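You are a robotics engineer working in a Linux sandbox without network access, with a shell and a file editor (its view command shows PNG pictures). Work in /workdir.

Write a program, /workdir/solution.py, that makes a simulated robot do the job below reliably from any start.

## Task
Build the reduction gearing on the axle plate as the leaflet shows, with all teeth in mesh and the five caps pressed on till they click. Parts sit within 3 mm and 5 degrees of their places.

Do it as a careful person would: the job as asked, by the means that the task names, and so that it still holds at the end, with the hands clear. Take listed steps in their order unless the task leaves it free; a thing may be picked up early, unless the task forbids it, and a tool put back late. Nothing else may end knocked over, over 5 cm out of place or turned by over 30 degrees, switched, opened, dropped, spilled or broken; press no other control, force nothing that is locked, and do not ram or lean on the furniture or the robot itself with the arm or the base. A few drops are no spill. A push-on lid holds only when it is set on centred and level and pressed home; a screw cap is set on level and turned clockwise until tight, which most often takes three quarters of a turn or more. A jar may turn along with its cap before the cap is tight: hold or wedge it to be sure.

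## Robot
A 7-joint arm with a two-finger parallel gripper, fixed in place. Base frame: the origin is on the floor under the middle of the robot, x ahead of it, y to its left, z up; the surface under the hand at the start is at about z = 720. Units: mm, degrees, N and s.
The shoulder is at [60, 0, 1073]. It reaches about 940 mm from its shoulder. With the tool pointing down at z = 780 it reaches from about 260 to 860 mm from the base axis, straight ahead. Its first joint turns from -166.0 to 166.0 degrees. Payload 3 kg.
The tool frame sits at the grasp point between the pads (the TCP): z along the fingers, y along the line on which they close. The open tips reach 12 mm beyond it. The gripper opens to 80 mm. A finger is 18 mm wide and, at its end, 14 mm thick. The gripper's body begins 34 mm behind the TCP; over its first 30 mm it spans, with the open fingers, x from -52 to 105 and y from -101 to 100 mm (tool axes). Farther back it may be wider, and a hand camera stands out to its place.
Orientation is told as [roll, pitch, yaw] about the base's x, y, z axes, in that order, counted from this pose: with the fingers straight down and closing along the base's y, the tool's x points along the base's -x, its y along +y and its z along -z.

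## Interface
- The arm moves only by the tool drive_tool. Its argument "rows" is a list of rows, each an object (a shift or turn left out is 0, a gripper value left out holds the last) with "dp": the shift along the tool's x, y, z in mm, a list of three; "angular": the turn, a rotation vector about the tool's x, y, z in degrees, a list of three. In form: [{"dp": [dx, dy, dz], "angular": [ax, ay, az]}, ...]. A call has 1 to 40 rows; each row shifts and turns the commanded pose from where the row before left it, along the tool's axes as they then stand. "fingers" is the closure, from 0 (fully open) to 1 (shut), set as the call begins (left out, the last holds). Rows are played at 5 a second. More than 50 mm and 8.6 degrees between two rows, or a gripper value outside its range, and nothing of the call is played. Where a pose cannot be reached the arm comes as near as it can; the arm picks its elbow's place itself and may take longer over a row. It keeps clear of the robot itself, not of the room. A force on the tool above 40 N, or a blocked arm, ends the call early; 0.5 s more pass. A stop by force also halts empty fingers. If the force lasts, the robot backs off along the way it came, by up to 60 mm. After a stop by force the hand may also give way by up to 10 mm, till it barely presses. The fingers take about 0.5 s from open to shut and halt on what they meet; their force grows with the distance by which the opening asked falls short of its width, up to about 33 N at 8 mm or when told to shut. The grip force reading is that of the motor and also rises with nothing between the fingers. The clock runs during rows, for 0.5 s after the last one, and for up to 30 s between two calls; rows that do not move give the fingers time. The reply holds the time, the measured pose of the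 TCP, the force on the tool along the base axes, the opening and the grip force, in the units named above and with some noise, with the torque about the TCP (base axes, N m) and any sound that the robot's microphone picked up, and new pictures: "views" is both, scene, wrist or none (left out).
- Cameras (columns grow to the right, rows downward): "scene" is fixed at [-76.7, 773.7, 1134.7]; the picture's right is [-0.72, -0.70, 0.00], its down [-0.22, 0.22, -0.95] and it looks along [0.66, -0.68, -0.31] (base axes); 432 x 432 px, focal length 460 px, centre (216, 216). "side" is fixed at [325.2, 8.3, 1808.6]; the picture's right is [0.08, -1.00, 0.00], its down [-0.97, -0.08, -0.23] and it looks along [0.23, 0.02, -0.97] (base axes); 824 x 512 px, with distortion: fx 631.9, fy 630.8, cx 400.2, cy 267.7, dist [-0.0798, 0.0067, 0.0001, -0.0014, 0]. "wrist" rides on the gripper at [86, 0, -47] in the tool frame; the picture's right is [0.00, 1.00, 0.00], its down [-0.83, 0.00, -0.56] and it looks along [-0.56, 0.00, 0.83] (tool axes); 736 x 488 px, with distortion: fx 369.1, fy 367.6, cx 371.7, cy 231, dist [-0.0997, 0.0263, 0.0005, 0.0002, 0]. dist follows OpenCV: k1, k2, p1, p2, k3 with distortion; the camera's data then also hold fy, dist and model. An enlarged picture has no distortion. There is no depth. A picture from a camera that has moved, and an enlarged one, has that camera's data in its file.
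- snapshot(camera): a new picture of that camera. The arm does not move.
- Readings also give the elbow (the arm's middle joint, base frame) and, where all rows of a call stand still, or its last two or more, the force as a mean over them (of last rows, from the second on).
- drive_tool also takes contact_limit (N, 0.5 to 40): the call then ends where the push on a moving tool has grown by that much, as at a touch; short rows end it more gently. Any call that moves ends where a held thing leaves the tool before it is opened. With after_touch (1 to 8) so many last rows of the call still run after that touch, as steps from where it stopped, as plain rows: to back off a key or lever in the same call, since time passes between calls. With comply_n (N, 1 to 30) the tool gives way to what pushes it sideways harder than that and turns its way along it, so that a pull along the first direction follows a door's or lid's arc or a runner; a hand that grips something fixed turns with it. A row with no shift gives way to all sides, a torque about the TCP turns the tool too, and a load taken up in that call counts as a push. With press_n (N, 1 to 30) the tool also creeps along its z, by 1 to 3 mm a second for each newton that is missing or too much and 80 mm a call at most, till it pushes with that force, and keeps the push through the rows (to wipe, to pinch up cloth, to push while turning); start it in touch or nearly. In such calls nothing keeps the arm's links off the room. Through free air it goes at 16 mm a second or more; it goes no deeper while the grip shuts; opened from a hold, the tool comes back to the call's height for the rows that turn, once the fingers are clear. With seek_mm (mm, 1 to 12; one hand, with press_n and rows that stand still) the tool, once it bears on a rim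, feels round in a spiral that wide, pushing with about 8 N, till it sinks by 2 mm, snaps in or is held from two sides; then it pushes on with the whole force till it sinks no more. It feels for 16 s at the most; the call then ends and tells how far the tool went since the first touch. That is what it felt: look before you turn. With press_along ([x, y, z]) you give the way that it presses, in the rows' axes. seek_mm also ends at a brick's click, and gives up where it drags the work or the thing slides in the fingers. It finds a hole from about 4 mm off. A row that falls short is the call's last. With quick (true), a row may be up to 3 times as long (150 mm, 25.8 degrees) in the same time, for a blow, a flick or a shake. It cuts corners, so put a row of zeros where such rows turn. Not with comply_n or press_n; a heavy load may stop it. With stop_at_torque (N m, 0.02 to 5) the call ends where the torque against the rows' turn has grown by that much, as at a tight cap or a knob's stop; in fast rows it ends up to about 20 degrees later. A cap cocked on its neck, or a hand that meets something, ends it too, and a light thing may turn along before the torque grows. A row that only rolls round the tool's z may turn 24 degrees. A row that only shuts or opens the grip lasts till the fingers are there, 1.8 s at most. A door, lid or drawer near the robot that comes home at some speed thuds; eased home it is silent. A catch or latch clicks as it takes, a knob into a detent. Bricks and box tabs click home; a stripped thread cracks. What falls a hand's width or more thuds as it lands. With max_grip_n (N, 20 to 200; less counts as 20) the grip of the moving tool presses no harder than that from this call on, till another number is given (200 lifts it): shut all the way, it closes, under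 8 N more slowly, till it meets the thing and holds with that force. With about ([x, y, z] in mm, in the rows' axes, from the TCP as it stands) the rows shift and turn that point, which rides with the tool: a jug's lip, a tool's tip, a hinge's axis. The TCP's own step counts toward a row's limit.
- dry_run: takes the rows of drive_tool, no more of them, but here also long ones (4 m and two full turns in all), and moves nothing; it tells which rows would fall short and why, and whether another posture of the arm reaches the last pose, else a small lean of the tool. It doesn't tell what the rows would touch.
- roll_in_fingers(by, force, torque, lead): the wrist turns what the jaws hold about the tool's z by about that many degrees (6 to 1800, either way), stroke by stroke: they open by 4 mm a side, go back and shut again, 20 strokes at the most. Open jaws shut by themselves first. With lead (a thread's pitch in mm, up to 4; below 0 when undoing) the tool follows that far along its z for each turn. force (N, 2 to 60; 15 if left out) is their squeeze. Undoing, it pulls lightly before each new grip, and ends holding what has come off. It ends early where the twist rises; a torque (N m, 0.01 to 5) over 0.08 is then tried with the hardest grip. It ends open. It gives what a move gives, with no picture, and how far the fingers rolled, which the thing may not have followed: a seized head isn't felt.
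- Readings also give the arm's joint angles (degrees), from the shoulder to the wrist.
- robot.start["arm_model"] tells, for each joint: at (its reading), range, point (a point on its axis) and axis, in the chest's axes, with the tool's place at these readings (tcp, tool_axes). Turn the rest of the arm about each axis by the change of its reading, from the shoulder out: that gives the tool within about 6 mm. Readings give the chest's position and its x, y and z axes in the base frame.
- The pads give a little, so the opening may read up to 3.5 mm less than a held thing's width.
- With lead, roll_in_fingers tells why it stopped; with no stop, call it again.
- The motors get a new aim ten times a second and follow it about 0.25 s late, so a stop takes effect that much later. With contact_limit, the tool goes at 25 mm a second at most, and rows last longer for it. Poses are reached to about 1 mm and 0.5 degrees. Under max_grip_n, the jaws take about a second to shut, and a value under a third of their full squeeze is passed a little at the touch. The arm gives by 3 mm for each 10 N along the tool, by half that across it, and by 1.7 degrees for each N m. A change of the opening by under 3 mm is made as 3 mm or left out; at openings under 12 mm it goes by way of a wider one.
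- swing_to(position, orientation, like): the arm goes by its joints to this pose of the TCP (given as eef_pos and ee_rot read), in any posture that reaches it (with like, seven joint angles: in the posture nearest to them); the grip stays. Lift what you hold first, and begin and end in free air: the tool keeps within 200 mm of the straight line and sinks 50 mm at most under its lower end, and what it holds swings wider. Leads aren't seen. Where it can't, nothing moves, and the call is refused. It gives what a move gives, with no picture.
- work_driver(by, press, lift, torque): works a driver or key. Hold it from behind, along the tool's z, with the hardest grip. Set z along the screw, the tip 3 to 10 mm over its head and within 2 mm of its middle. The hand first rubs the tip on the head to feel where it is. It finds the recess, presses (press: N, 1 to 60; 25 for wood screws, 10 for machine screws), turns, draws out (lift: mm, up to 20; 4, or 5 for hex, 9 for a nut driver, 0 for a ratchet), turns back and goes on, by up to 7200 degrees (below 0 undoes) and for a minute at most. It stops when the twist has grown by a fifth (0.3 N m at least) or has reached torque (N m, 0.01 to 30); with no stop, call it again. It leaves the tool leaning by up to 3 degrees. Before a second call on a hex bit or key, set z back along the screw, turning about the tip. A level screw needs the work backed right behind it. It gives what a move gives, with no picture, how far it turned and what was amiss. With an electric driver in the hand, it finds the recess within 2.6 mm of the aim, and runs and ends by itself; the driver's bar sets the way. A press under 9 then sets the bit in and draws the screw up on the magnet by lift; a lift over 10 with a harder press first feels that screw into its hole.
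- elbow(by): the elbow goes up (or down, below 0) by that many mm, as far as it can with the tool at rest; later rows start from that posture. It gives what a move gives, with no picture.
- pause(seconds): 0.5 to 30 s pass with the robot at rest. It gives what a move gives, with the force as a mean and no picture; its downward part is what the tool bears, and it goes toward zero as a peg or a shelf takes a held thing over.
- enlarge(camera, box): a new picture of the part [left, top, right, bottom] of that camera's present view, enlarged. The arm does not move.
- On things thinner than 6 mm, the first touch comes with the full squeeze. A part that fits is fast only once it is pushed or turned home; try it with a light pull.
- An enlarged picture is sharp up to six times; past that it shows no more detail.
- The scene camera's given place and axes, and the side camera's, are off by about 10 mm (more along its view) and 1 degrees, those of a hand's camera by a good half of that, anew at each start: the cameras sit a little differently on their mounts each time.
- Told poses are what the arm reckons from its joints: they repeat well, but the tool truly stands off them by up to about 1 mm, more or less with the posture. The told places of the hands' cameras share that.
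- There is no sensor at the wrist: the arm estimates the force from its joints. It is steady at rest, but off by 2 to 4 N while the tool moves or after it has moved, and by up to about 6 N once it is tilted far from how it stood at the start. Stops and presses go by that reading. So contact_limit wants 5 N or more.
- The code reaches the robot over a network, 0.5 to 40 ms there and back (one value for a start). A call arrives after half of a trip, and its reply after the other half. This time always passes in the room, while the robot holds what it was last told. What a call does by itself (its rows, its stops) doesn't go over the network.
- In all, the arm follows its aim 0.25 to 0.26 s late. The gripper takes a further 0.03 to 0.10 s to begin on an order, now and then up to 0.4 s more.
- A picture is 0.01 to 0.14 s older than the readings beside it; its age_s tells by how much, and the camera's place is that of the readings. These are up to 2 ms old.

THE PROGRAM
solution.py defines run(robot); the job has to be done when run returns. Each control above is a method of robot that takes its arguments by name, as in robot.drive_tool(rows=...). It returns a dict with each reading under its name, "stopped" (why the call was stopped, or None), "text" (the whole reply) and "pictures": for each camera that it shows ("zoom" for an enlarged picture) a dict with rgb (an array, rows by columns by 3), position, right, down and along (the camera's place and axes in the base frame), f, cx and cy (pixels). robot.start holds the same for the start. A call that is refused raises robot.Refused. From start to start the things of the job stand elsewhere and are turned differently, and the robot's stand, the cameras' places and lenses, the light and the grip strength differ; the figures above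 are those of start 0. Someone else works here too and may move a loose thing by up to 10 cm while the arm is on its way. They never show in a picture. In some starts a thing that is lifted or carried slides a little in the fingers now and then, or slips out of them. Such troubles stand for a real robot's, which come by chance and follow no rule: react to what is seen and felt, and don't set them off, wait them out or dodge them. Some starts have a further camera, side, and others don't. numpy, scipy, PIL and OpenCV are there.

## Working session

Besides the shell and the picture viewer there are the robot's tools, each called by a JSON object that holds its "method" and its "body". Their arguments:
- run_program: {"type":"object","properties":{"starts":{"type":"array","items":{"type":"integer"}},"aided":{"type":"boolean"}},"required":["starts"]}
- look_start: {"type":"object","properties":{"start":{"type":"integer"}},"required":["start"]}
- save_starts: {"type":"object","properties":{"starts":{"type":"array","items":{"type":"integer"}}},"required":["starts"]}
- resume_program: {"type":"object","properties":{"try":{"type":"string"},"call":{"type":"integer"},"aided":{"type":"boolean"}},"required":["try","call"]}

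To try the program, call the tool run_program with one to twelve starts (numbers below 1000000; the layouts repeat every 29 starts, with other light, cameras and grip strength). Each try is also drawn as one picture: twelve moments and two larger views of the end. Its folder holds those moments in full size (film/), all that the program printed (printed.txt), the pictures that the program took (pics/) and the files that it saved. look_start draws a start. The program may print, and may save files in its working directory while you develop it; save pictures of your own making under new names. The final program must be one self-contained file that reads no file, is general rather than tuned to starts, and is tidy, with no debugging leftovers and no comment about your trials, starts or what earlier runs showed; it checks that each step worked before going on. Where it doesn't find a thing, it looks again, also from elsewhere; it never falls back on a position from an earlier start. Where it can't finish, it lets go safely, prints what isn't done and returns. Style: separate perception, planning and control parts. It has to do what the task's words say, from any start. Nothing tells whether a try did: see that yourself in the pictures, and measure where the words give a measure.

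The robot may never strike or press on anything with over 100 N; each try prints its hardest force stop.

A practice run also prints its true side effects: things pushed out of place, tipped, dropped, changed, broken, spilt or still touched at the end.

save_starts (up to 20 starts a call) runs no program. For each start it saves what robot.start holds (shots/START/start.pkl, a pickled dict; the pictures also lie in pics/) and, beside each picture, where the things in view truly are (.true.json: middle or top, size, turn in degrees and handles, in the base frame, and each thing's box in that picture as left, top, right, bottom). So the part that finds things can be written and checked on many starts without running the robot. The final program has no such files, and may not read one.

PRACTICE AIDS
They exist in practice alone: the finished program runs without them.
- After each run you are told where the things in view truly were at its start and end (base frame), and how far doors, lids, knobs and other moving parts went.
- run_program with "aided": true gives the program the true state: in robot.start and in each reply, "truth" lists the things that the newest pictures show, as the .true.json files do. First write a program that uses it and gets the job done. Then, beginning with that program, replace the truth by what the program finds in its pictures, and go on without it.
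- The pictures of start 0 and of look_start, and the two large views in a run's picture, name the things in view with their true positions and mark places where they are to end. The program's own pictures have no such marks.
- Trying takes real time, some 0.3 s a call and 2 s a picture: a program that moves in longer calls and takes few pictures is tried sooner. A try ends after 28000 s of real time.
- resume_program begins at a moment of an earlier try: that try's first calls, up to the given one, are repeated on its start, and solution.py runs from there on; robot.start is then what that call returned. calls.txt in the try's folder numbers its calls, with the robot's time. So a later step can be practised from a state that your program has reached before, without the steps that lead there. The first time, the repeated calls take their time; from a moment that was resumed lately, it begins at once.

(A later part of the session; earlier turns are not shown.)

{"method": "run_program", "body": {"starts": [29,30,32,33,35,37,39,40,42], "aided": true}}

```text
start 29: the program did not end by itself; ended at 755 s after 458 calls; force stops 0; side effects: none; picture: runs/020_start29/film.png
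truly, at the start (base frame, mm): axle plate middle [517.0, 14.0, 756.0], turned 168.0 degrees; short spacer middle [456.0, 301.0, 725.0], turned 34.0 degrees; short spacer middle [798.0, 397.0, 725.0], turned 0.0 degrees; medium spacer middle [399.0, 217.0, 729.0], turned -32.0 degrees; long spacer middle [732.0, 317.0, 733.0], turned -176.0 degrees; extra long spacer middle [711.0, 257.0, 737.0], turned 126.0 degrees; hand crank middle [473.0, 458.0, 749.0], turned -24.0 degrees; red gear middle [655.0, -161.0, 727.0], turned 102.0 degrees; yellow gear middle [540.0, -154.0, 727.0], turned -30.0 degrees; green gear middle [670.0, -277.0, 727.0], turned -170.0 degrees; blue gear middle [690.0, 133.0, 727.0], turned 33.0 degrees; axle cap middle [563.0, 163.0, 727.0], turned -93.0 degrees; axle cap middle [760.0, 87.0, 727.0], turned 95.0 degrees; axle cap middle [707.0, -128.0, 727.0], turned 36.0 degrees; axle cap middle [701.0, -54.0, 727.0], turned -43.0 degrees; axle cap middle [534.0, 126.0, 727.0], turned 49.0 degrees
truly, at the end (base frame, mm): axle plate middle [517.0, 14.0, 756.0], turned 168.0 degrees; short spacer middle [569.0, 10.0, 738.0], turned -31.0 degrees; short spacer middle [537.0, 3.0, 738.0], turned 100.0 degrees; medium spacer middle [491.0, 86.0, 729.0], turned 102.0 degrees; long spacer middle [732.0, 317.0, 733.0], turned -176.0 degrees; extra long spacer middle [711.0, 257.0, 737.0], turned 126.0 degrees; hand crank middle [473.0, 458.0, 749.0], turned -24.0 degrees; red gear middle [655.0, -161.0, 727.0], turned 102.0 degrees; yellow gear middle [540.0, -154.0, 727.0], turned -30.0 degrees; green gear middle [670.0, -277.0, 727.0], turned -170.0 degrees; blue gear middle [690.0, 133.0, 727.0], turned 33.0 degrees; axle cap middle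 [563.0, 163.0, 727.0], turned -93.0 degrees; axle cap middle [760.0, 87.0, 727.0], turned 95.0 degrees; axle cap middle [707.0, -128.0, 727.0], turned 36.0 degrees; axle cap middle [701.0, -54.0, 727.0], turned -43.0 degrees; axle cap middle [534.0, 126.0, 727.0], turned 49.0 degrees
The short spacer for axle 2: dropped for a test; looking again.
The medium spacer for axle 3: dropped for a test; looking again.

start 30: the program ran to its end; ended at 5782 s after 3808 calls; force stops 0; side effects: none; picture: runs/020_start30/film.png
truly, at the start (base frame, mm): axle plate middle [680.0, 205.0, 756.0], turned -5.0 degrees; short spacer middle [739.0, 355.0, 725.0], turned 7.0 degrees; short spacer middle [489.0, 383.0, 725.0], turned 122.0 degrees; medium spacer middle [407.0, 206.0, 729.0], turned -155.0 degrees; long spacer middle [540.0, 248.0, 733.0], turned 68.0 degrees; extra long spacer middle [662.0, 310.0, 737.0], turned 144.0 degrees; hand crank middle [401.0, 371.0, 749.0], turned 104.0 degrees; red gear middle [576.0, 84.0, 727.0], turned 94.0 degrees; yellow gear middle [654.0, 73.0, 727.0], turned 15.0 degrees; green gear middle [502.0, 67.0, 727.0], turned -118.0 degrees; blue gear middle [584.0, -87.0, 727.0], turned 92.0 degrees; axle cap middle [429.0, 124.0, 727.0], turned -42.0 degrees; axle cap middle [641.0, -35.0, 727.0], turned 76.0 degrees; axle cap middle [484.0, -82.0, 727.0], turned 102.0 degrees; axle cap middle [646.0, -99.0, 727.0], turned -69.0 degrees; axle cap middle [664.0, -166.0, 727.0], turned 52.0 degrees
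truly, at the end (base frame, mm): axle plate middle [680.0, 207.0, 756.0], turned -6.0 degrees; short spacer middle [658.0, 216.0, 738.0], turned -30.0 degrees; short spacer middle [628.0, 206.0, 738.0], turned 64.0 degrees; medium spacer middle [688.0, 199.0, 742.0], turned -132.0 degrees; long spacer middle [723.0, 210.0, 746.0], turned 108.0 degrees; extra long spacer middle [756.0, 190.0, 750.0], turned 149.0 degrees; hand crank middle [615.0, 207.0, 772.0], turned -5.0 degrees; red gear middle [658.0, 216.0, 750.0], turned 7.0 degrees; yellow gear middle [688.0, 198.0, 758.0], turned -27.0 degrees; green gear middle [723.0, 210.0, 766.0], turned -145.0 degrees; blue gear middle [755.0, 190.0, 774.0], turned 70.0 degrees; axle cap middle [628.0, 205.0, 790.0], turned -91.0 degrees; axle cap middle [688.0, 198.0, 774.0], turned 57.0 degrees; axle cap middle [658.0, 216.0, 766.0], turned 83.0 degrees; axle cap middle [612.0, 29.0, 727.0], turned -53.0 degrees; axle cap middle [722.0, 210.0, 782.0], turned 48.0 degrees
The red gear for axle 2: dropped for a test; looking again.
The axle cap for axle 4: dropped for a test; looking again.
The axle cap for axle 5: it doesn't go down its axle; looking again.
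The axle cap for axle 5: it doesn't go down its axle; looking again.
The axle cap for axle 5: it doesn't go down its axle; looking again.
The axle cap for axle 5: it doesn't go down its axle; looking again.
The axle cap for axle 5: it doesn't go down its axle; looking again.
The axle cap for axle 5: it doesn't go down its axle; looking again.
The axle cap for axle 5: it doesn't go down its axle; looking again.
The axle cap for axle 5: it doesn't go down its axle; looking again.
The axle cap for axle 5: it doesn't go down its axle; looking again.
The axle cap for axle 5: it doesn't go down its axle; looking again.
The axle cap for axle 5: it doesn't go down its axle; looking again.
The axle cap for axle 5: it doesn't go down its axle; looking again.
The axle cap for axle 5: it doesn't go down its axle; looking again.
The axle cap for axle 5: it doesn't go down its axle; looking again.
The axle cap for axle 5: it doesn't go down its axle; looking again.
The axle cap for axle 5: it doesn't go down its axle; looking again.
The axle cap for axle 5: it doesn't go down its axle; looking again.
The axle cap for axle 5: it has shifted in the fingers; looking again.
Not done: the axle cap on axle 5.
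END left 1 views 1036 real 7742 cpu 419

start 32: the simulator could not run this start; take another

start 33: the program ran to its end; ended at 5341 s after 2743 calls; force stops 0; side effects: none; picture: runs/020_start33/film.png
truly, at the start (base frame, mm): axle plate middle [654.0, 205.0, 756.0], turned -90.0 degrees; short spacer middle [548.0, 262.0, 725.0], turned 101.0 degrees; short spacer middle [782.0, 296.0, 725.0], turned -16.0 degrees; medium spacer middle [789.0, 463.0, 729.0], turned -33.0 degrees; long spacer middle [549.0, 193.0, 733.0], turned 20.0 degrees; extra long spacer middle [744.0, 286.0, 737.0], turned 54.0 degrees; hand crank middle [699.0, 604.0, 749.0], turned -1.0 degrees; red gear middle [797.0, 23.0, 727.0], turned -70.0 degrees; yellow gear middle [613.0, -189.0, 727.0], turned -23.0 degrees; green gear middle [434.0, -43.0, 727.0], turned 130.0 degrees; blue gear middle [765.0, 218.0, 727.0], turned -85.0 degrees; axle cap middle [715.0, -13.0, 727.0], turned 106.0 degrees; axle cap middle [697.0, -115.0, 727.0], turned -90.0 degrees; axle cap middle [476.0, 143.0, 727.0], turned -160.0 degrees; axle cap middle [749.0, 132.0, 727.0], turned 52.0 degrees; axle cap middle [733.0, 65.0, 727.0], turned -127.0 degrees
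truly, at the end (base frame, mm): axle plate middle [648.0, 144.0, 756.0], turned -90.0 degrees; short spacer middle [640.0, 196.0, 738.0], turned 111.0 degrees; short spacer middle [654.0, 167.0, 738.0], turned -107.0 degrees; medium spacer middle [640.0, 135.0, 742.0], turned 68.0 degrees; long spacer middle [655.0, 103.0, 746.0], turned 167.0 degrees; extra long spacer middle [639.0, 67.0, 750.0], turned 158.0 degrees; hand crank middle [641.0, 209.0, 772.0], turned -95.0 degrees; red gear middle [654.0, 167.0, 750.0], turned -16.0 degrees; yellow gear middle [640.0, 135.0, 758.0], turned 66.0 degrees; green gear middle [656.0, 102.0, 766.0], turned -167.0 degrees; blue gear middle [640.0, 67.0, 774.0], turned -166.0 degrees; axle cap middle [635.0, 118.0, 772.0], turned -144.0 degrees; axle cap middle [654.0, 167.0, 766.0], turned -13.0 degrees; axle cap middle [640.0, 196.0, 790.0], turned -109.0 degrees; axle cap middle [655.0, 102.0, 782.0], turned 103.0 degrees; axle cap middle [640.0, 135.0, 774.0], turned -50.0 degrees
The short spacer for axle 1: the axle plate doesn't show clearly; looking again.
The short spacer for axle 1: dropped for a test; looking again.
The medium spacer for axle 3: dropped for a test; looking again.
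The blue gear for axle 5: dropped for a test; looking again.
The axle cap for axle 3: dropped for a test; looking again.
The axle cap for axle 5: none is seen; looking again.
The axle cap for axle 5: none is seen; looking again.
The axle cap for axle 5: none is seen; looking again.
The axle cap for axle 5: none is seen; looking again.
The axle cap for axle 5: none is seen; looking again.
The axle cap for axle 5: none is seen; looking again.
The axle cap for axle 5: none is seen; looking again.
The axle cap for axle 5: none is seen; looking again.
The axle cap for axle 5: none is seen; looking again.
The axle cap for axle 5: none is seen; looking again.
The axle cap for axle 5: none is seen; looking again.
The axle cap for axle 5: none is seen; looking again.
The axle cap for axle 5: none is seen; looking again.
The axle cap for axle 5: none is seen; looking again.
The axle cap for axle 5: none is seen; looking again.
The axle cap for axle 5: none is seen; looking again.
The axle cap for axle 5: none is seen; looking again.
The axle cap for axle 5: none is seen; looking again.
Not done: the axle cap on axle 5.
END left 1 views 627 real 5501 cpu 730

start 35: the program ran to its end; ended at 4586 s after 2844 calls; force stops 0; side effects: gt cap4 is still touched; picture: runs/020_start35/film.png
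truly, at the start (base frame, mm): axle plate middle [602.0, 143.0, 756.0], turned -86.0 degrees; short spacer middle [540.0, 443.0, 727.0], turned 77.0 degrees; short spacer middle [461.0, 156.0, 725.0], turned 22.0 degrees; medium spacer middle [797.0, 236.0, 729.0], turned 171.0 degrees; long spacer middle [566.0, 293.0, 733.0], turned -28.0 degrees; extra long spacer middle [512.0, 54.0, 737.0], turned 130.0 degrees; hand crank middle [754.0, 340.0, 749.0], turned -42.0 degrees; red gear middle [734.0, -141.0, 727.0], turned -98.0 degrees; yellow gear middle [724.0, 25.0, 727.0], turned 0.0 degrees; green gear middle [674.0, -251.0, 727.0], turned 5.0 degrees; blue gear middle [744.0, 151.0, 727.0], turned -130.0 degrees; axle cap middle [783.0, -50.0, 727.0], turned -4.0 degrees; axle cap middle [700.0, 306.0, 727.0], turned 80.0 degrees; axle cap middle [422.0, -87.0, 727.0], turned -12.0 degrees; axle cap middle [752.0, -62.0, 727.0], turned -88.0 degrees; axle cap middle [533.0, -97.0, 727.0], turned 36.0 degrees
truly, at the end (base frame, mm): axle plate middle [602.0, 143.0, 756.0], turned -86.0 degrees; short spacer middle [608.0, 166.0, 738.0], turned 35.0 degrees; short spacer middle [591.0, 194.0, 738.0], turned 72.0 degrees; medium spacer middle [595.0, 134.0, 742.0], turned -106.0 degrees; long spacer middle [613.0, 102.0, 746.0], turned -20.0 degrees; extra long spacer middle [600.0, 66.0, 750.0], turned -77.0 degrees; hand crank middle [591.0, 207.0, 772.0], turned -86.0 degrees; red gear middle [608.0, 166.0, 750.0], turned -19.0 degrees; yellow gear middle [595.0, 134.0, 758.0], turned 109.0 degrees; green gear middle [613.0, 102.0, 766.0], turned -168.0 degrees; blue gear middle [600.0, 66.0, 774.0], turned -77.0 degrees; axle cap middle [783.0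, -50.0, 727.0], turned -4.0 degrees; axle cap middle [700.0, 306.0, 727.0], turned 80.0 degrees; axle cap middle [591.0, 194.0, 790.0], turned 72.0 degrees; axle cap middle [752.0, -62.0, 727.0], turned -88.0 degrees; axle cap middle [617.0, -84.0, 819.0], turned -46.0 degrees
The long spacer for axle 4: dropped for a test; looking again.
The long spacer for axle 4: the long spacer is no longer between the fingers; looking again.
The yellow gear for axle 3: dropped for a test; looking again.
The green gear for axle 4: dropped for a test; looking again.
The axle cap for axle 2: dropped for a test; looking again.
The axle cap for axle 2: it doesn't go down its axle; looking again.
The axle cap for axle 2: it doesn't go down its axle; looking again.
The axle cap for axle 2: it doesn't go down its axle; looking again.
The axle cap for axle 2: it doesn't go down its axle; looking again.
The axle cap for axle 2: it doesn't go down its axle; looking again.
The axle cap for axle 2: the axle cap is no longer between the fingers; looking again.
The axle cap for axle 2: it doesn't go down its axle; looking again.
The axle cap for axle 2: it doesn't go down its axle; looking again.
The axle cap for axle 2: it doesn't go down its axle; looking again.
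The axle cap for axle 2: it doesn't go down its axle; looking again.
The axle cap for axle 2: it doesn't go down its axle; looking again.
The axle cap for axle 2: the axle cap is no longer between the fingers; looking again.
The axle cap for axle 2: the arm can't take a pose: it found no way there; nothing moved; looking again.
The axle cap for axle 2: the arm can't take a pose: it found no way there; nothing moved; looking again.
The axle cap for axle 2: the arm can't take a pose: it found no way there; nothing moved; looking again.
The axle cap for axle 2: the arm can't take a pose: it found no way there; nothing moved; looking again.
The axle cap for axle 2: the arm can't take a pose: it found no way there; nothing moved; looking again.
While withdrawing: the arm can't take a pose: it found no way there; nothing moved.
Not done: the axle cap on axle 2.
Not done: the axle cap on axle 3.
Not done: the axle cap on axle 4.
Not done: the axle cap on axle 5.
END left 4 views 739 real 5803 cpu 361

start 37: the program ran to its end; ended at 6367 s after 3989 calls; force stops 2, the hardest at 40 N; side effects: none; picture: runs/020_start37/film.png
truly, at the start (base frame, mm): axle plate middle [604.0, 102.0, 756.0], turned -92.0 degrees; short spacer middle [618.0, 342.0, 731.0], turned -22.0 degrees; short spacer middle [506.0, 65.0, 725.0], turned -43.0 degrees; medium spacer middle [617.0, 378.0, 735.0], turned -146.0 degrees; long spacer middle [702.0, 175.0, 733.0], turned -138.0 degrees; extra long spacer middle [493.0, 486.0, 737.0], turned -18.0 degrees; hand crank middle [725.0, 91.0, 749.0], turned -155.0 degrees; red gear middle [594.0, -71.0, 727.0], turned 103.0 degrees; yellow gear middle [398.0, 81.0, 727.0], turned -14.0 degrees; green gear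 middle [522.0, -109.0, 727.0], turned 88.0 degrees; blue gear middle [720.0, -172.0, 727.0], turned -180.0 degrees; axle cap middle [764.0, 162.0, 727.0], turned 147.0 degrees; axle cap middle [701.0, -65.0, 727.0], turned 165.0 degrees; axle cap middle [506.0, -197.0, 727.0], turned -112.0 degrees; axle cap middle [541.0, -256.0, 727.0], turned -136.0 degrees; axle cap middle [748.0, 42.0, 727.0], turned 24.0 degrees
truly, at the end (base frame, mm): 
The short spacer for axle 1: the short spacer is no longer between the fingers; looking again.
The short spacer for axle 1: the short spacer is no longer between the fingers; looking again.
The short spacer for axle 1: it is no longer where it was; looking again.
The medium spacer for axle 3: it has shifted in the fingers; looking again.
The yellow gear for axle 3: dropped for a test; looking again.
The hand crank for axle 1: dropped for a test; looking again.
The axle cap for axle 4: dropped for a test; looking again.
The axle cap for axle 4: it doesn't go down its axle; looking again.
The axle cap for axle 4: it doesn't go down its axle; looking again.
The axle cap for axle 4: it doesn't go down its axle; looking again.
The axle cap for axle 4: it doesn't go down its axle; looking again.
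The axle cap for axle 4: it doesn't go down its axle; looking again.
The axle cap for axle 4: it doesn't go down its axle; looking again.
The axle cap for axle 4: it doesn't go down its axle; looking again.
The axle cap for axle 4: it doesn't go down its axle; looking again.
The axle cap for axle 4: the axle cap is no longer between the fingers; looking again.
The axle cap for axle 4: it doesn't go down its axle; looking again.
The axle cap for axle 4: it doesn't go down its axle; looking again.
The axle cap for axle 4: it doesn't go down its axle; looking again.
The axle cap for axle 4: it doesn't go down its axle; looking again.
The axle cap for axle 4: it doesn't go down its axle; looking again.
The axle cap for axle 4: it doesn't go down its axle; looking again.
The axle cap for axle 4: it doesn't go down its axle; looking again.
The axle cap for axle 4: it doesn't go down its axle; looking again.
Not done: the axle cap on axle 4.
Not done: the axle cap on axle 5.
END left 2 views 1067 real 8043 cpu 499

start 39: the program ran to its end; ended at 2863 s after 1475 calls; force stops 0; side effects: none; picture: runs/020_start39/film.png
truly, at the start (base frame, mm): axle plate middle [501.0, 171.0, 756.0], turned 167.0 degrees; short spacer middle [618.0, 477.0, 731.0], turned -164.0 degrees; short spacer middle [659.0, 228.0, 725.0], turned -73.0 degrees; medium spacer middle [501.0, 362.0, 729.0], turned 38.0 degrees; long spacer middle [693.0, 351.0, 733.0], turned -52.0 degrees; extra long spacer middle [702.0, 233.0, 737.0], turned 144.0 degrees; hand crank middle [708.0, 449.0, 749.0], turned -111.0 degrees; red gear middle [660.0, 23.0, 727.0], turned 3.0 degrees; yellow gear middle [666.0, -78.0, 727.0], turned -30.0 degrees; green gear middle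 [596.0, -186.0, 727.0], turned -110.0 degrees; blue gear middle [524.0, 26.0, 727.0], turned -10.0 degrees; axle cap middle [804.0, -185.0, 727.0], turned 173.0 degrees; axle cap middle [526.0, -214.0, 727.0], turned -137.0 degrees; axle cap middle [783.0, -135.0, 727.0], turned -49.0 degrees; axle cap middle [729.0, 84.0, 727.0], turned 114.0 degrees; axle cap middle [569.0, -81.0, 727.0], turned -143.0 degrees
truly, at the end (base frame, mm): axle plate middle [501.0, 171.0, 756.0], turned 167.0 degrees; short spacer middle [522.0, 160.0, 738.0], turned 10.0 degrees; short spacer middle [553.0, 166.0, 738.0], turned -140.0 degrees; medium spacer middle [494.0, 181.0, 742.0], turned -33.0 degrees; long spacer middle [458.0, 173.0, 746.0], turned -58.0 degrees; extra long spacer middle [428.0, 197.0, 750.0], turned 134.0 degrees; hand crank middle [565.0, 161.0, 772.0], turned 158.0 degrees; red gear middle [521.0, 160.0, 750.0], turned -88.0 degrees; yellow gear middle [494.0, 181.0, 758.0], turned -51.0 degrees; green gear middle [459.0, 173.0, 766.0], turned -143.0 degrees; blue gear middle [428.0, 197.0, 774.0], turned -120.0 degrees; axle cap middle [428.0, 197.0, 790.0], turned 151.0 degrees; axle cap middle [553.0, 166.0, 790.0], turned -140.0 degrees; axle cap middle [458.0, 173.0, 782.0], turned -19.0 degrees; axle cap middle [494.0, 181.0, 774.0], turned 71.0 degrees; axle cap middle [521.0, 159.0, 766.0], turned 94.0 degrees
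The short spacer for axle 1: dropped for a test; looking again.
The short spacer for axle 2: dropped for a test; looking again.
The medium spacer for axle 3: dropped for a test; looking again.
The red gear for axle 2: dropped for a test; looking again.
The green gear for axle 4: the green gear is no longer between the fingers; looking again.
The blue gear for axle 5: dropped for a test; looking again.
The axle cap for axle 2: dropped for a test; looking again.
The axle cap for axle 4: dropped for a test; looking again.
END left 0 views 300 real 3296 cpu 293

start 40: the simulator could not run this start; take another

start 42: the program ran to its end; ended at 9040 s after 5134 calls; force stops 1, the hardest at 40 N; side effects: none; picture: runs/020_start42/film.png
truly, at the start (base frame, mm): axle plate middle [573.0, -54.0, 756.0], turned 8.0 degrees; short spacer middle [893.0, 265.0, 725.0], turned -7.0 degrees; short spacer middle [530.0, 237.0, 725.0], turned -14.0 degrees; medium spacer middle [776.0, 75.0, 729.0], turned 58.0 degrees; long spacer middle [717.0, 88.0, 733.0], turned -124.0 degrees; extra long spacer middle [669.0, 402.0, 737.0], turned 118.0 degrees; hand crank middle [845.0, 297.0, 749.0], turned 82.0 degrees; red gear middle [699.0, -393.0, 727.0], turned 111.0 degrees; yellow gear middle [619.0, -420.0, 727.0], turned -115.0 degrees; green gear middle [742.0, -267.0, 727.0], turned 132.0 degrees; blue gear middle [792.0, -66.0, 727.0], turned 25.0 degrees; axle cap middle [848.0, 82.0, 727.0], turned -15.0 degrees; axle cap middle [792.0, 6.0, 727.0], turned -63.0 degrees; axle cap middle [854.0, -23.0, 727.0], turned -67.0 degrees; axle cap middle [816.0, -288.0, 727.0], turned -13.0 degrees; axle cap middle [814.0, -211.0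, 727.0], turned 104.0 degrees
truly, at the end (base frame, mm): axle plate middle [574.0, -54.0, 756.0], turned 8.0 degrees; short spacer middle [550.0, -51.0, 738.0], turned 39.0 degrees; short spacer middle [523.0, -69.0, 738.0], turned -59.0 degrees; medium spacer middle [584.0, -61.0, 742.0], turned 90.0 degrees; long spacer middle [614.0, -41.0, 746.0], turned -161.0 degrees; extra long spacer middle [651.0, -52.0, 750.0], turned 122.0 degrees; hand crank middle [510.0, -70.0, 772.0], turned 8.0 degrees; red gear middle [551.0, -51.0, 750.0], turned 147.0 degrees; yellow gear middle [583.0, -61.0, 758.0], turned -101.0 degrees; green gear middle [614.0, -41.0, 766.0], turned 169.0 degrees; blue gear middle [651.0, -52.0, 774.0], turned 14.0 degrees; axle cap middle [631.0, -52.0, 780.0], turned -41.0 degrees; axle cap middle [523.0, -68.0, 790.0], turned -74.0 degrees; axle cap middle [583.0, -61.0, 774.0], turned -78.0 degrees; axle cap middle [568.0, -225.0, 727.0], turned -47.0 degrees; axle cap middle [550.0, -51.0, 766.0], turned 94.0 degrees
The short spacer for axle 2: the short spacer is no longer between the fingers; looking again.
The short spacer for axle 2: dropped for a test; looking again.
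The long spacer for axle 4: it is no longer where it was; looking again.
The green gear for axle 4: dropped for a test; looking again.
The blue gear for axle 5: dropped for a test; looking again.
The axle cap for axle 3: dropped for a test; looking again.
The axle cap for axle 4: it doesn't go down its axle; looking again.
The axle cap for axle 4: it doesn't go down its axle; looking again.
The axle cap for axle 4: it doesn't go down its axle; looking again.
The axle cap for axle 4: it doesn't go down its axle; looking again.
The axle cap for axle 4: it doesn't go down its axle; looking again.
The axle cap for axle 4: it doesn't go down its axle; looking again.
The axle cap for axle 4: it doesn't go down its axle; looking again.
The axle cap for axle 4: it doesn't go down its axle; looking again.
The axle cap for axle 4: it doesn't go down its axle; looking again.
The axle cap for axle 4: it doesn't go down its axle; looking again.
The axle cap for axle 4: it doesn't go down its axle; looking again.
The axle cap for axle 4: it doesn't go down its axle; looking again.
The axle cap for axle 4: it doesn't go down its axle; looking again.
The axle cap for axle 4: it doesn't go down its axle; looking again.
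The axle cap for axle 4: it doesn't go down its axle; looking again.
The axle cap for axle 4: it doesn't go down its axle; looking again.
The axle cap for axle 4: it doesn't go down its axle; looking again.
Not done: the axle cap on axle 4.
Not done: the axle cap on axle 5.
END left 2 views 1345 real 11367 cpu 1010
```

```bash
cd /workdir && ls && wc -l src/*.py && ls runs | tail -30
```

```text
build.py
dev
mont.py
pics
runs
shots
solution.py
src
start0
tab.py
tab2.py
   241 src/a_geometry.py
   201 src/b_models.py
   334 src/c_vision.py
   373 src/d_finding.py
   381 src/e_planning.py
   122 src/f_control.py
   404 src/g_job.py
  2056 total
016_start7
017_start1
017_start8
018_start0
018_start11
018_start13
018_start3
018_start4
018_start5
018_start6
018_start7
019_start10
019_start11
019_start12
019_start14
019_start2
019_start3
019_start5
019_start6
019_start7
019_start9
020_start29
020_start30
020_start32
020_start33
020_start35
020_start37
020_start39
020_start40
020_start42
```

```bash
cd /workdir && cat src/g_job.py
```

```text
from f_control import *  # BUILD


# ======================================================================================
# The job
# ======================================================================================


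class Scout:
    """Takes the camera round and keeps the model of the world up to date."""

    def __init__(self, arm, planner, world):
        self.arm, self.planner, self.world = arm, planner, world
        self.surveys, self.stale = 0, True

    def postures(self, goal):
        """The arm's joint angles now and at this pose."""
        angles = self.planner.kinematics.posture(goal)
        if angles is None:
            raise Setback("a pose is out of reach")
        return self.arm.angles, angles

    def travel(self, goal):
        """Takes the hand over everything to a pose at travelling height."""
        arm = self.arm
        arm.move(self.planner.drawn_out(arm.aim, arm.held), step=25 if arm.held is None else 12)
        postures = self.postures(goal)
        arm.move(*self.planner.high_route(arm.aim, goal, postures, arm.held), step=40 if arm.held is None else 12)
        arm.swing(goal, postures[1])

    def carry(self, goal):
        """Takes the held part to over a pose: low and slowly, if the way is known and the hand about upright."""
        arm = self.arm
        if self.stale or min(tilt_of(arm.aim), tilt_of(goal)) < 143:
            self.travel(self.planner.above(goal, arm.held))
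        else:
            arm.move(*self.planner.low_route(arm.aim, goal, self.postures(goal), arm.held), step=14, rest=1)
            arm.realign()

    def look_round(self):
        offset = (0, 7, -7)[self.surveys % 3]
        self.surveys += 1
        views = []
        for pose in self.planner.survey_poses(offset):
            self.travel(pose)
            views.append(self.arm.snapshot())
        return views

    def map_table(self, views):
        world = self.world
        leaflet, plate, board = find_leaflet(views), find_plate(views), find_board(views)
        if leaflet is not None:
            world.leaflet = leaflet
        if board is not None:
            world.board = board
        if plate is not None and (world.plate is None or np.abs(apply(plate, AXLE_TIPS) - apply(world.plate, AXLE_TIPS)).max() > 8):
            if any(world.stacks) and abs(wrap(yaw_of(plate) - yaw_of(world.plate))) > 90:
                plate = plate @ turn(z=180)
            world.plate = plate
        if world.plate is None:
            raise Setback("the axle plate isn't seen")
        world.blobs = find_blobs(views, world)

    def calibrate(self):
        """Learns where the camera truly sits from the first gear that allows it."""
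        gears = [blob for blob in self.world.blobs if blob.tint != "black" and len(blob.points) > 150]
        gears.sort(key=lambda blob: abs(np.hypot(*blob.middle[:2]) - 650) + 300 * (blob.tint == "yellow")
                   + 100 * (self.world.floor(blob.middle, 30) - TABLE_Z))
        for blob in gears[:4]:
            views, point = [], np.r_[blob.middle[:2], TABLE_Z + 7]
            for pose in self.planner.calibration_poses(point):
                self.travel(pose)
                views.append(self.arm.zoom(point, 115))
            if calibrate(views, Blob(blob.tint, point[None]), self.world):
                return
        raise Setback("no gear shows well enough to calibrate the camera on")

    def survey(self, wanted):
        """Looks over the whole table, then closely at the plate and at lumps till the wanted kinds are found."""
        arm, world = self.arm, self.world
        arm.move(self.planner.drawn_out(arm.aim), step=15)
        arm.open_to(FULL_OPENING)
        views = self.look_round()
        if not arm.lens.calibrated:
            arm.lens.learn_white(views[4:])
            self.map_table(views)
            self.calibrate()
            world.plate = None
        self.map_table(views)
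        self.inspect_plate()
        world.blobs = find_blobs(views, world)
        world.loose = [part for part in world.loose if borne_out(part, world.blobs)]
        world.blobs = unexplained(world.blobs, world.loose)
        self.inspect_blobs(wanted, 0.8)
        if self.missing(wanted):
            world.blobs = find_blobs(views, world, world.loose)
            self.inspect_blobs(wanted, 0.8)
            self.inspect_blobs(wanted, np.inf)
        world.blobs, self.stale = [], False

    def missing(self, wanted):
        return [kind for kind in KINDS if wanted.count(kind) > sum(part.kind is kind for part in self.world.loose)]

    def inspect_blobs(self, wanted, misfit):
        """Inspects the lumps that have the colour and, within the misfit, the size of a missing part."""
        for blob in sorted(self.world.blobs, key=lambda blob: -len(blob.points)):
            size = len(blob.points)
            kinds = [kind for kind in self.missing(wanted) if kind.tint == blob.tint and size > 150 * bool(kind.teeth)]
            if blob in self.world.blobs and any(abs(np.log(size / kind.lump)) < misfit for kind in kinds):
                self.inspect(blob, kinds)

    def look_at(self, thing, earlier, height):
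        pose = self.planner.next_look(thing, earlier)
        if pose is None:
            return []
        self.travel(pose)
        return [self.arm.zoom(thing.middle, height)]

    def inspect(self, blob, kinds):
        """Looks at a lump from several sides, and puts the part that it is into the world."""
        world, views, part, score = self.world, [], None, 0.0
        height = 100 if any(kind.teeth for kind in kinds) else 75
        for enough in (np.inf, 1.35, FAIR_FIT):
            views += self.look_at(blob, views, height)
            if len(views) > 1:
                part, score = identify(views, blob, kinds, world)
            if score > enough:
                break
        print("inspect", blob.tint, len(blob.points), blob.middle.round(), len(views), part and (part.kind.name, part.middle.round(1), round(part.pose[2, 3], 1), round(tilt_of(part.pose))), round(score, 2))  # DEBUG
        if score > FAIR_FIT and all(np.linalg.norm(part.middle - other.middle) > 6 for other in world.loose + world.mounted()):
            part.pose = resting(part, world)
            world.loose.append(part)
            world.blobs = unexplained(world.blobs, [part])
        world.blobs = [other for other in world.blobs if other is not blob]

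    def inspect_plate(self):
        world, views = self.world, []
        axles = Blob("steel", apply(world.plate, AXLES.surface))
        for _ in range(3):
            views += self.look_at(axles, views, 170)
        pose, support = track_plate(views, world, 2, 8.0)
        print("plate", pose[:3, 3].round(1), round(yaw_of(pose), 2), round(support, 2))  # DEBUG
        if support < 0.3:
            raise Setback("the axle plate doesn't show clearly")
        world.plate = pose


class Builder:
    """Does the leaflet's steps one by one, and checks each."""

    ATTEMPTS = 18

    def __init__(self, robot):
        self.arm, self.world = Arm(robot), World()
        self.planner = Planner(Kinematics(robot.start), self.world, self.arm.lens)
        self.scout = Scout(self.arm, self.planner, self.world)
        self.steps = list(STEPS)
        self.failed_grasps = []

    def build(self):
        while self.steps and self.do_step(*self.steps[0]):
            self.steps.pop(0)
        self.withdraw()
        for kind, axle in self.steps:
            print(f"Not done: the {kind.name} on axle {axle + 1}.")

    def do_step(self, kind, axle):
        self.failed_grasps = []
        for _ in range(self.ATTEMPTS):
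            print("STEP", kind.name, axle)  # DEBUG
            try:
                if self.attempt(kind, axle):
                    return True
            except Setback as setback:
                print(f"The {kind.name} for axle {axle + 1}: {setback}; looking again.")
                self.scout.stale = True
        return False

    def attempt(self, kind, axle):
        """Mounts a part of this kind, or brings one into a better place; tells whether it is mounted."""
        world = self.world
        if self.arm.held is not None:
            self.set_down()
        if self.scout.stale or not any(part.kind is kind for part in world.loose):
            self.scout.survey([step[0] for step in self.steps])
        seat = world.plate @ world.seat(kind, axle)
        parts = sorted((part for part in world.loose if part.kind is kind),
                       key=lambda part: np.linalg.norm(place_of(part.pose) - place_of(seat)))
        if not parts:
            raise Setback("none is seen")
        if flat_distance(place_of(parts[0].pose), place_of(seat)) < 2 and abs(parts[0].pose[2, 3] - seat[2, 3]) < 3.5:
            world.loose.remove(parts[0])
            self.complete(kind, axle, inverse(world.plate) @ parts[0].pose)
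            return True
        parts.sort(key=lambda part: np.hypot(*part.middle[:2]))
        for part in parts + self.planner.neighbours(parts):
            grasp = self.planner.grasp(part, axle if part in parts else None, self.failed_grasps)
            if grasp is not None:
                self.pick(part, grasp)
                if grasp.direct:
                    self.mount(axle)
                else:
                    self.set_down()
                return grasp.direct
        raise Setback("the hand can't get at it")

    def pick(self, part, grasp):
        arm, world = self.arm, self.world
        tool = part.pose @ inverse(grasp.grip)
        out = way_out(tool) * 34
        self.scout.travel(self.planner.above(shift(*out) @ tool))
        arm.open_to(grasp.opening)
        self.failed_grasps.append(tool)
        try:
            if not arm.feel_towards(shift(*out) @ tool, step=5):
                raise Setback("something is in the way above it")
            seen, score = track_loose(arm.zoom(part.middle, 2 * part.kind.shape.radius + 30), part, world)
        finally:
            world.loose.remove(part)
        print("  pregrasp", (seen.middle - part.middle).round(2), round(wrap(yaw_of(seen.pose) - yaw_of(part.pose)), 1), round(score, 2))  # DEBUG
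        if score < 0.8:
            self.failed_grasps.pop()
            raise Setback("it is no longer where it was")
        tool = seen.pose @ inverse(grasp.grip)
        arm.move(shift(*out * 0.8) @ tool)
        arm.feel_towards(tool, step=4)
        if np.linalg.norm(place_of(arm.tool) - place_of(tool)) > 2.5:
            raise Setback("the fingers don't get round it")
        grip = inverse(arm.tool) @ seen.pose
        arm.shut()
        print("  grip", arm.opening, (place_of(grip) - place_of(grasp.grip)).round(2))  # DEBUG
        if not -3.5 < arm.opening - grasp.waist.width < 1.5:
            arm.open_to(grasp.opening)
            raise Setback("the fingers didn't close on it")
        self.failed_grasps.pop()
        arm.held = replace(grasp, grip=shift(*(place_of(grip) - place_of(grasp.grip)) * (1, 0, 1)) @ grasp.grip)

    def set_down(self):
        """Puts the held part on a free spot of the table and looks how it stands there."""
        arm, grasp = self.arm, self.arm.held
        origin = place_of(arm.tool)
        for _ in range(3):
            tool, planned = self.planner.setting_down(grasp, origin), grasp.points
            if tool is None:
                raise Setback("there is no free spot to set it down")
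            print("  set down", place_of(tool).round(), np.round(best_release(grasp), 1), round(tilt_of(tool @ grasp.grip)), (apply(tool, grasp.points)[:, 2].min() - 720).round(1))  # DEBUG
            self.scout.carry(tool)
            if not self.check_grip() or np.abs(grasp.points - planned).max() < 2.5:
                break
        arm.feel_towards(tool, step=4)
        print("   at", (place_of(arm.tool) - place_of(tool)).round(1))  # DEBUG
        blob = Blob(grasp.kind.tint, apply(arm.tool, grasp.points))
        arm.open_to(grasp.waist.width + 6)
        arm.open_to(min(grasp.waist.width + 24, FULL_OPENING))
        arm.move(self.planner.above(arm.aim), step=15)
        arm.open_to(FULL_OPENING)
        self.scout.inspect(blob, [grasp.kind])

    def check_grip(self):
        """Measures how the held part sits in the fingers now; tells whether that shows clearly."""
        arm, held = self.arm, self.arm.held
        view = arm.zoom(apply(arm.tool @ held.grip, held.kind.shape.middle), 2 * held.kind.shape.radius + 20)
        grip, support = track_held(view, held.kind, held.grip, self.world)
        print("  held", (place_of(grip) - place_of(held.grip)).round(2), Rotation.from_matrix(grip[:3, :3] @ held.grip[:3, :3].T).as_rotvec(degrees=True).round(1), round(support, 2), arm.opening)  # DEBUG
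        if support > 0.5:
            held.grip = grip
        return support > 0.5

    def check_upright_grip(self):
        held = self.arm.held
        if not self.check_grip() or tilt_of(held.grip) < 176 or pad_contact(held.waist, held.grip) < 0.5:
            raise Setback("it has shifted in the fingers")

    def check_plate(self, axle):
        """Measures where the plate is from the hand's present place over this axle; gives the view."""
        arm, world = self.arm, self.world
        view = arm.zoom(apply(world.plate, AXLE_TIPS[axle] - UP * 18), 115)
        screens = [] if arm.held is None else [(arm.held.kind.shape, arm.tool @ arm.held.grip)]
        pose, support = track_plate([view], world, axle, 2.0, screens)
        print("  plate", (apply(pose, AXLE_TIPS[axle]) - apply(world.plate, AXLE_TIPS[axle])).round(2), round(pose[2, 3], 1), round(yaw_of(pose), 2), round(support, 2))  # DEBUG
        if support < 0.3:
            raise Setback("the plate is no longer where it was")
        world.plate = pose
        return view

    def mount(self, axle):
        arm, world, grasp = self.arm, self.world, self.arm.held
        home = self.planner.mounting(grasp, axle)
        if home is None:
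            raise Setback("the hand has no room at the axle")
        self.thread(axle, home)
        if grasp.kind is CRANK:
            self.point_crank(axle)
        released = inverse(world.plate) @ arm.tool @ grasp.grip
        arm.open_to(grasp.waist.width + 9)
        arm.move(raised(arm.aim, world.plate[2, 3] + AXLE_TIPS[axle, 2] + 32 - arm.aim[2, 3]), step=15)
        arm.open_to(50)
        home = world.seat(grasp.kind, axle) @ turn(z=yaw_of(released))
        pose, support = track_seated(self.check_plate(axle), grasp.kind, home, world)
        print("  seated", (place_of(pose) - place_of(home)).round(2), round(wrap(yaw_of(pose) - yaw_of(home)), 1), round(support, 2))  # DEBUG
        if support < 0.3 or abs(pose[2, 3] - home[2, 3]) > 3.5:
            raise Setback("it doesn't show on its seat")
        self.complete(grasp.kind, axle, pose)

    def complete(self, kind, axle, pose):
        """Presses a cap home, and enters the part as mounted."""
        if kind is CAP:
            self.press_cap(axle)
        self.world.stacks[axle].append(Part(kind, self.world.seat(kind, axle) @ turn(z=yaw_of(pose))))

    def thread(self, axle, home):
        """Brings the held part down its axle to its home, aiming anew where it catches on the tip or on teeth."""
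        arm, world, held = self.arm, self.world, self.arm.held
        tip = AXLE_TIPS[axle, 2] - home[2, 3]

        def tool_at(height):
            return world.plate @ shift(*aside, height) @ home @ turn(z=spin) @ inverse(held.grip)

        def height_now():
            return (inverse(world.plate) @ arm.tool @ held.grip)[2, 3] - home[2, 3]

        offsets = ((0, 0), (1.2, 0), (-1.2, 0), (0, 1.2), (0, -1.2), (2.3, 0), (-2.3, 0), *product((1.3, -1.3), repeat=2))
        asides = iter(offsets @ (home @ inverse(held.grip))[:2, :2].T)
        spins = iter(np.array([0, 1, -1, 2, -2, 3, -3, 4, 0]) * 45 / max(held.kind.teeth, 1))
        aside, spin, height = next(asides), next(spins), np.inf
        self.scout.carry(tool_at(tip + 14))
        while aside is not None and spin is not None:
            if height > tip - 3:
                arm.feel_towards(tool_at(tip + 14), step=5)
                self.check_upright_grip()
                self.check_plate(axle)
                arm.move(tool_at(tip + 10), step=10)
                arm.realign()
                arm.move(tool_at(tip + 6))
            else:
                arm.move(raised(arm.aim, 2.0), tool_at(height + 2.0), step=2)
            lowest = self.planner.lowest_on_axle(tool_at(-1.0), held, axle)
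            enough = max(4.0, lowest[2, 3] - tool_at(0)[2, 3] + 2.0)
            arm.feel_towards(lowest, step=2.5)
            print("  down", (place_of(arm.tool) - place_of(lowest)).round(1), round(height_now(), 1), round(enough, 1), arm.force, arm.opening)  # DEBUG
            if height_now() > enough:
                self.check_upright_grip()
            height = height_now()
            if height <= enough:
                return
            if height > tip - 3 or not held.kind.teeth:
                aside, height = next(asides, None), np.inf
            else:
                spin = next(spins, None)
        raise Setback("it doesn't go down its axle")

    def point_crank(self, axle):
        """Turns the crank, and the gears with it, till it points away from them as in the leaflet."""
        arm, world = self.arm, self.world
        arm.move(raised(arm.aim, 1.2))
        for _ in range(3):
            self.check_grip()
            hub, angle = apply(world.plate, AXLE_TIPS[axle]), wrap(yaw_of(world.plate) - yaw_of(arm.tool @ arm.held.grip))
            print("  crank", round(angle, 1))  # DEBUG
            if abs(angle) < 0.7:
                break
            arm.move(shift(*hub) @ turn(z=angle) @ shift(*-hub) @ arm.aim, step=2)

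    def press_cap(self, axle):
        """Presses on the cap with shut fingers till it clicks."""
        arm, world = self.arm, self.world
        fingertips = Grasp(CAP, Waist(0, 0, 0), shift(z=PAD_TIP + CAP.height) @ TOOL_DOWN, 0, True)
        tip = apply(world.plate, AXLE_TIPS[axle])
        if flat_distance(place_of(arm.tool), tip) > 5:
            home = self.planner.mounting(fingertips, axle)
            if home is None:
                raise Setback("the hand has no room to press it")
            self.scout.travel(self.planner.above(world.plate @ home @ inverse(fingertips.grip)))
        arm.shut()
        pressed = shift(*tip + UP * (CAP.height - CAP_DEPTH + PAD_TIP)) @ attitude(yaw_of(arm.aim))
        arm.feel_towards(raised(pressed, 6), step=4)
        clicks, idle = self.clicks(), arm.force.copy()
        arm.feel_towards(raised(pressed, -1))
        touch = arm.tool[2, 3]
        while self.clicks() == clicks and arm.force[2] - idle[2] < 32 and touch - arm.aim[2, 3] < 20:
            if not arm.follow([shift(*(arm.force - idle)[:2] * 0.1, -1.2) @ arm.aim], rest=1):
                break
        print("  press", round(touch - pressed[2, 3], 1), round(arm.tool[2, 3] - pressed[2, 3], 1), arm.force, self.clicks() - clicks, self.clicks())  # DEBUG
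        arm.move(raised(pressed, 0), raised(pressed, 15), step=6)
        if self.clicks() <= sum(part.kind is CAP for part in world.mounted()):
            raise Setback("it didn't click")

    def clicks(self):
        return sum("snap" in sound or "click" in sound for sound in self.arm.sounds)

    def withdraw(self):
        """Lets go safely and takes the hand clear."""
        arm = self.arm
        try:
            if arm.held is not None:
                self.set_down()
            arm.move(raised(self.planner.above(arm.aim), 60), step=25)
            arm.open_to(FULL_OPENING)
        except Setback as setback:
            print(f"While withdrawing: {setback}.")


def run(robot):
    Builder(robot).build()
```

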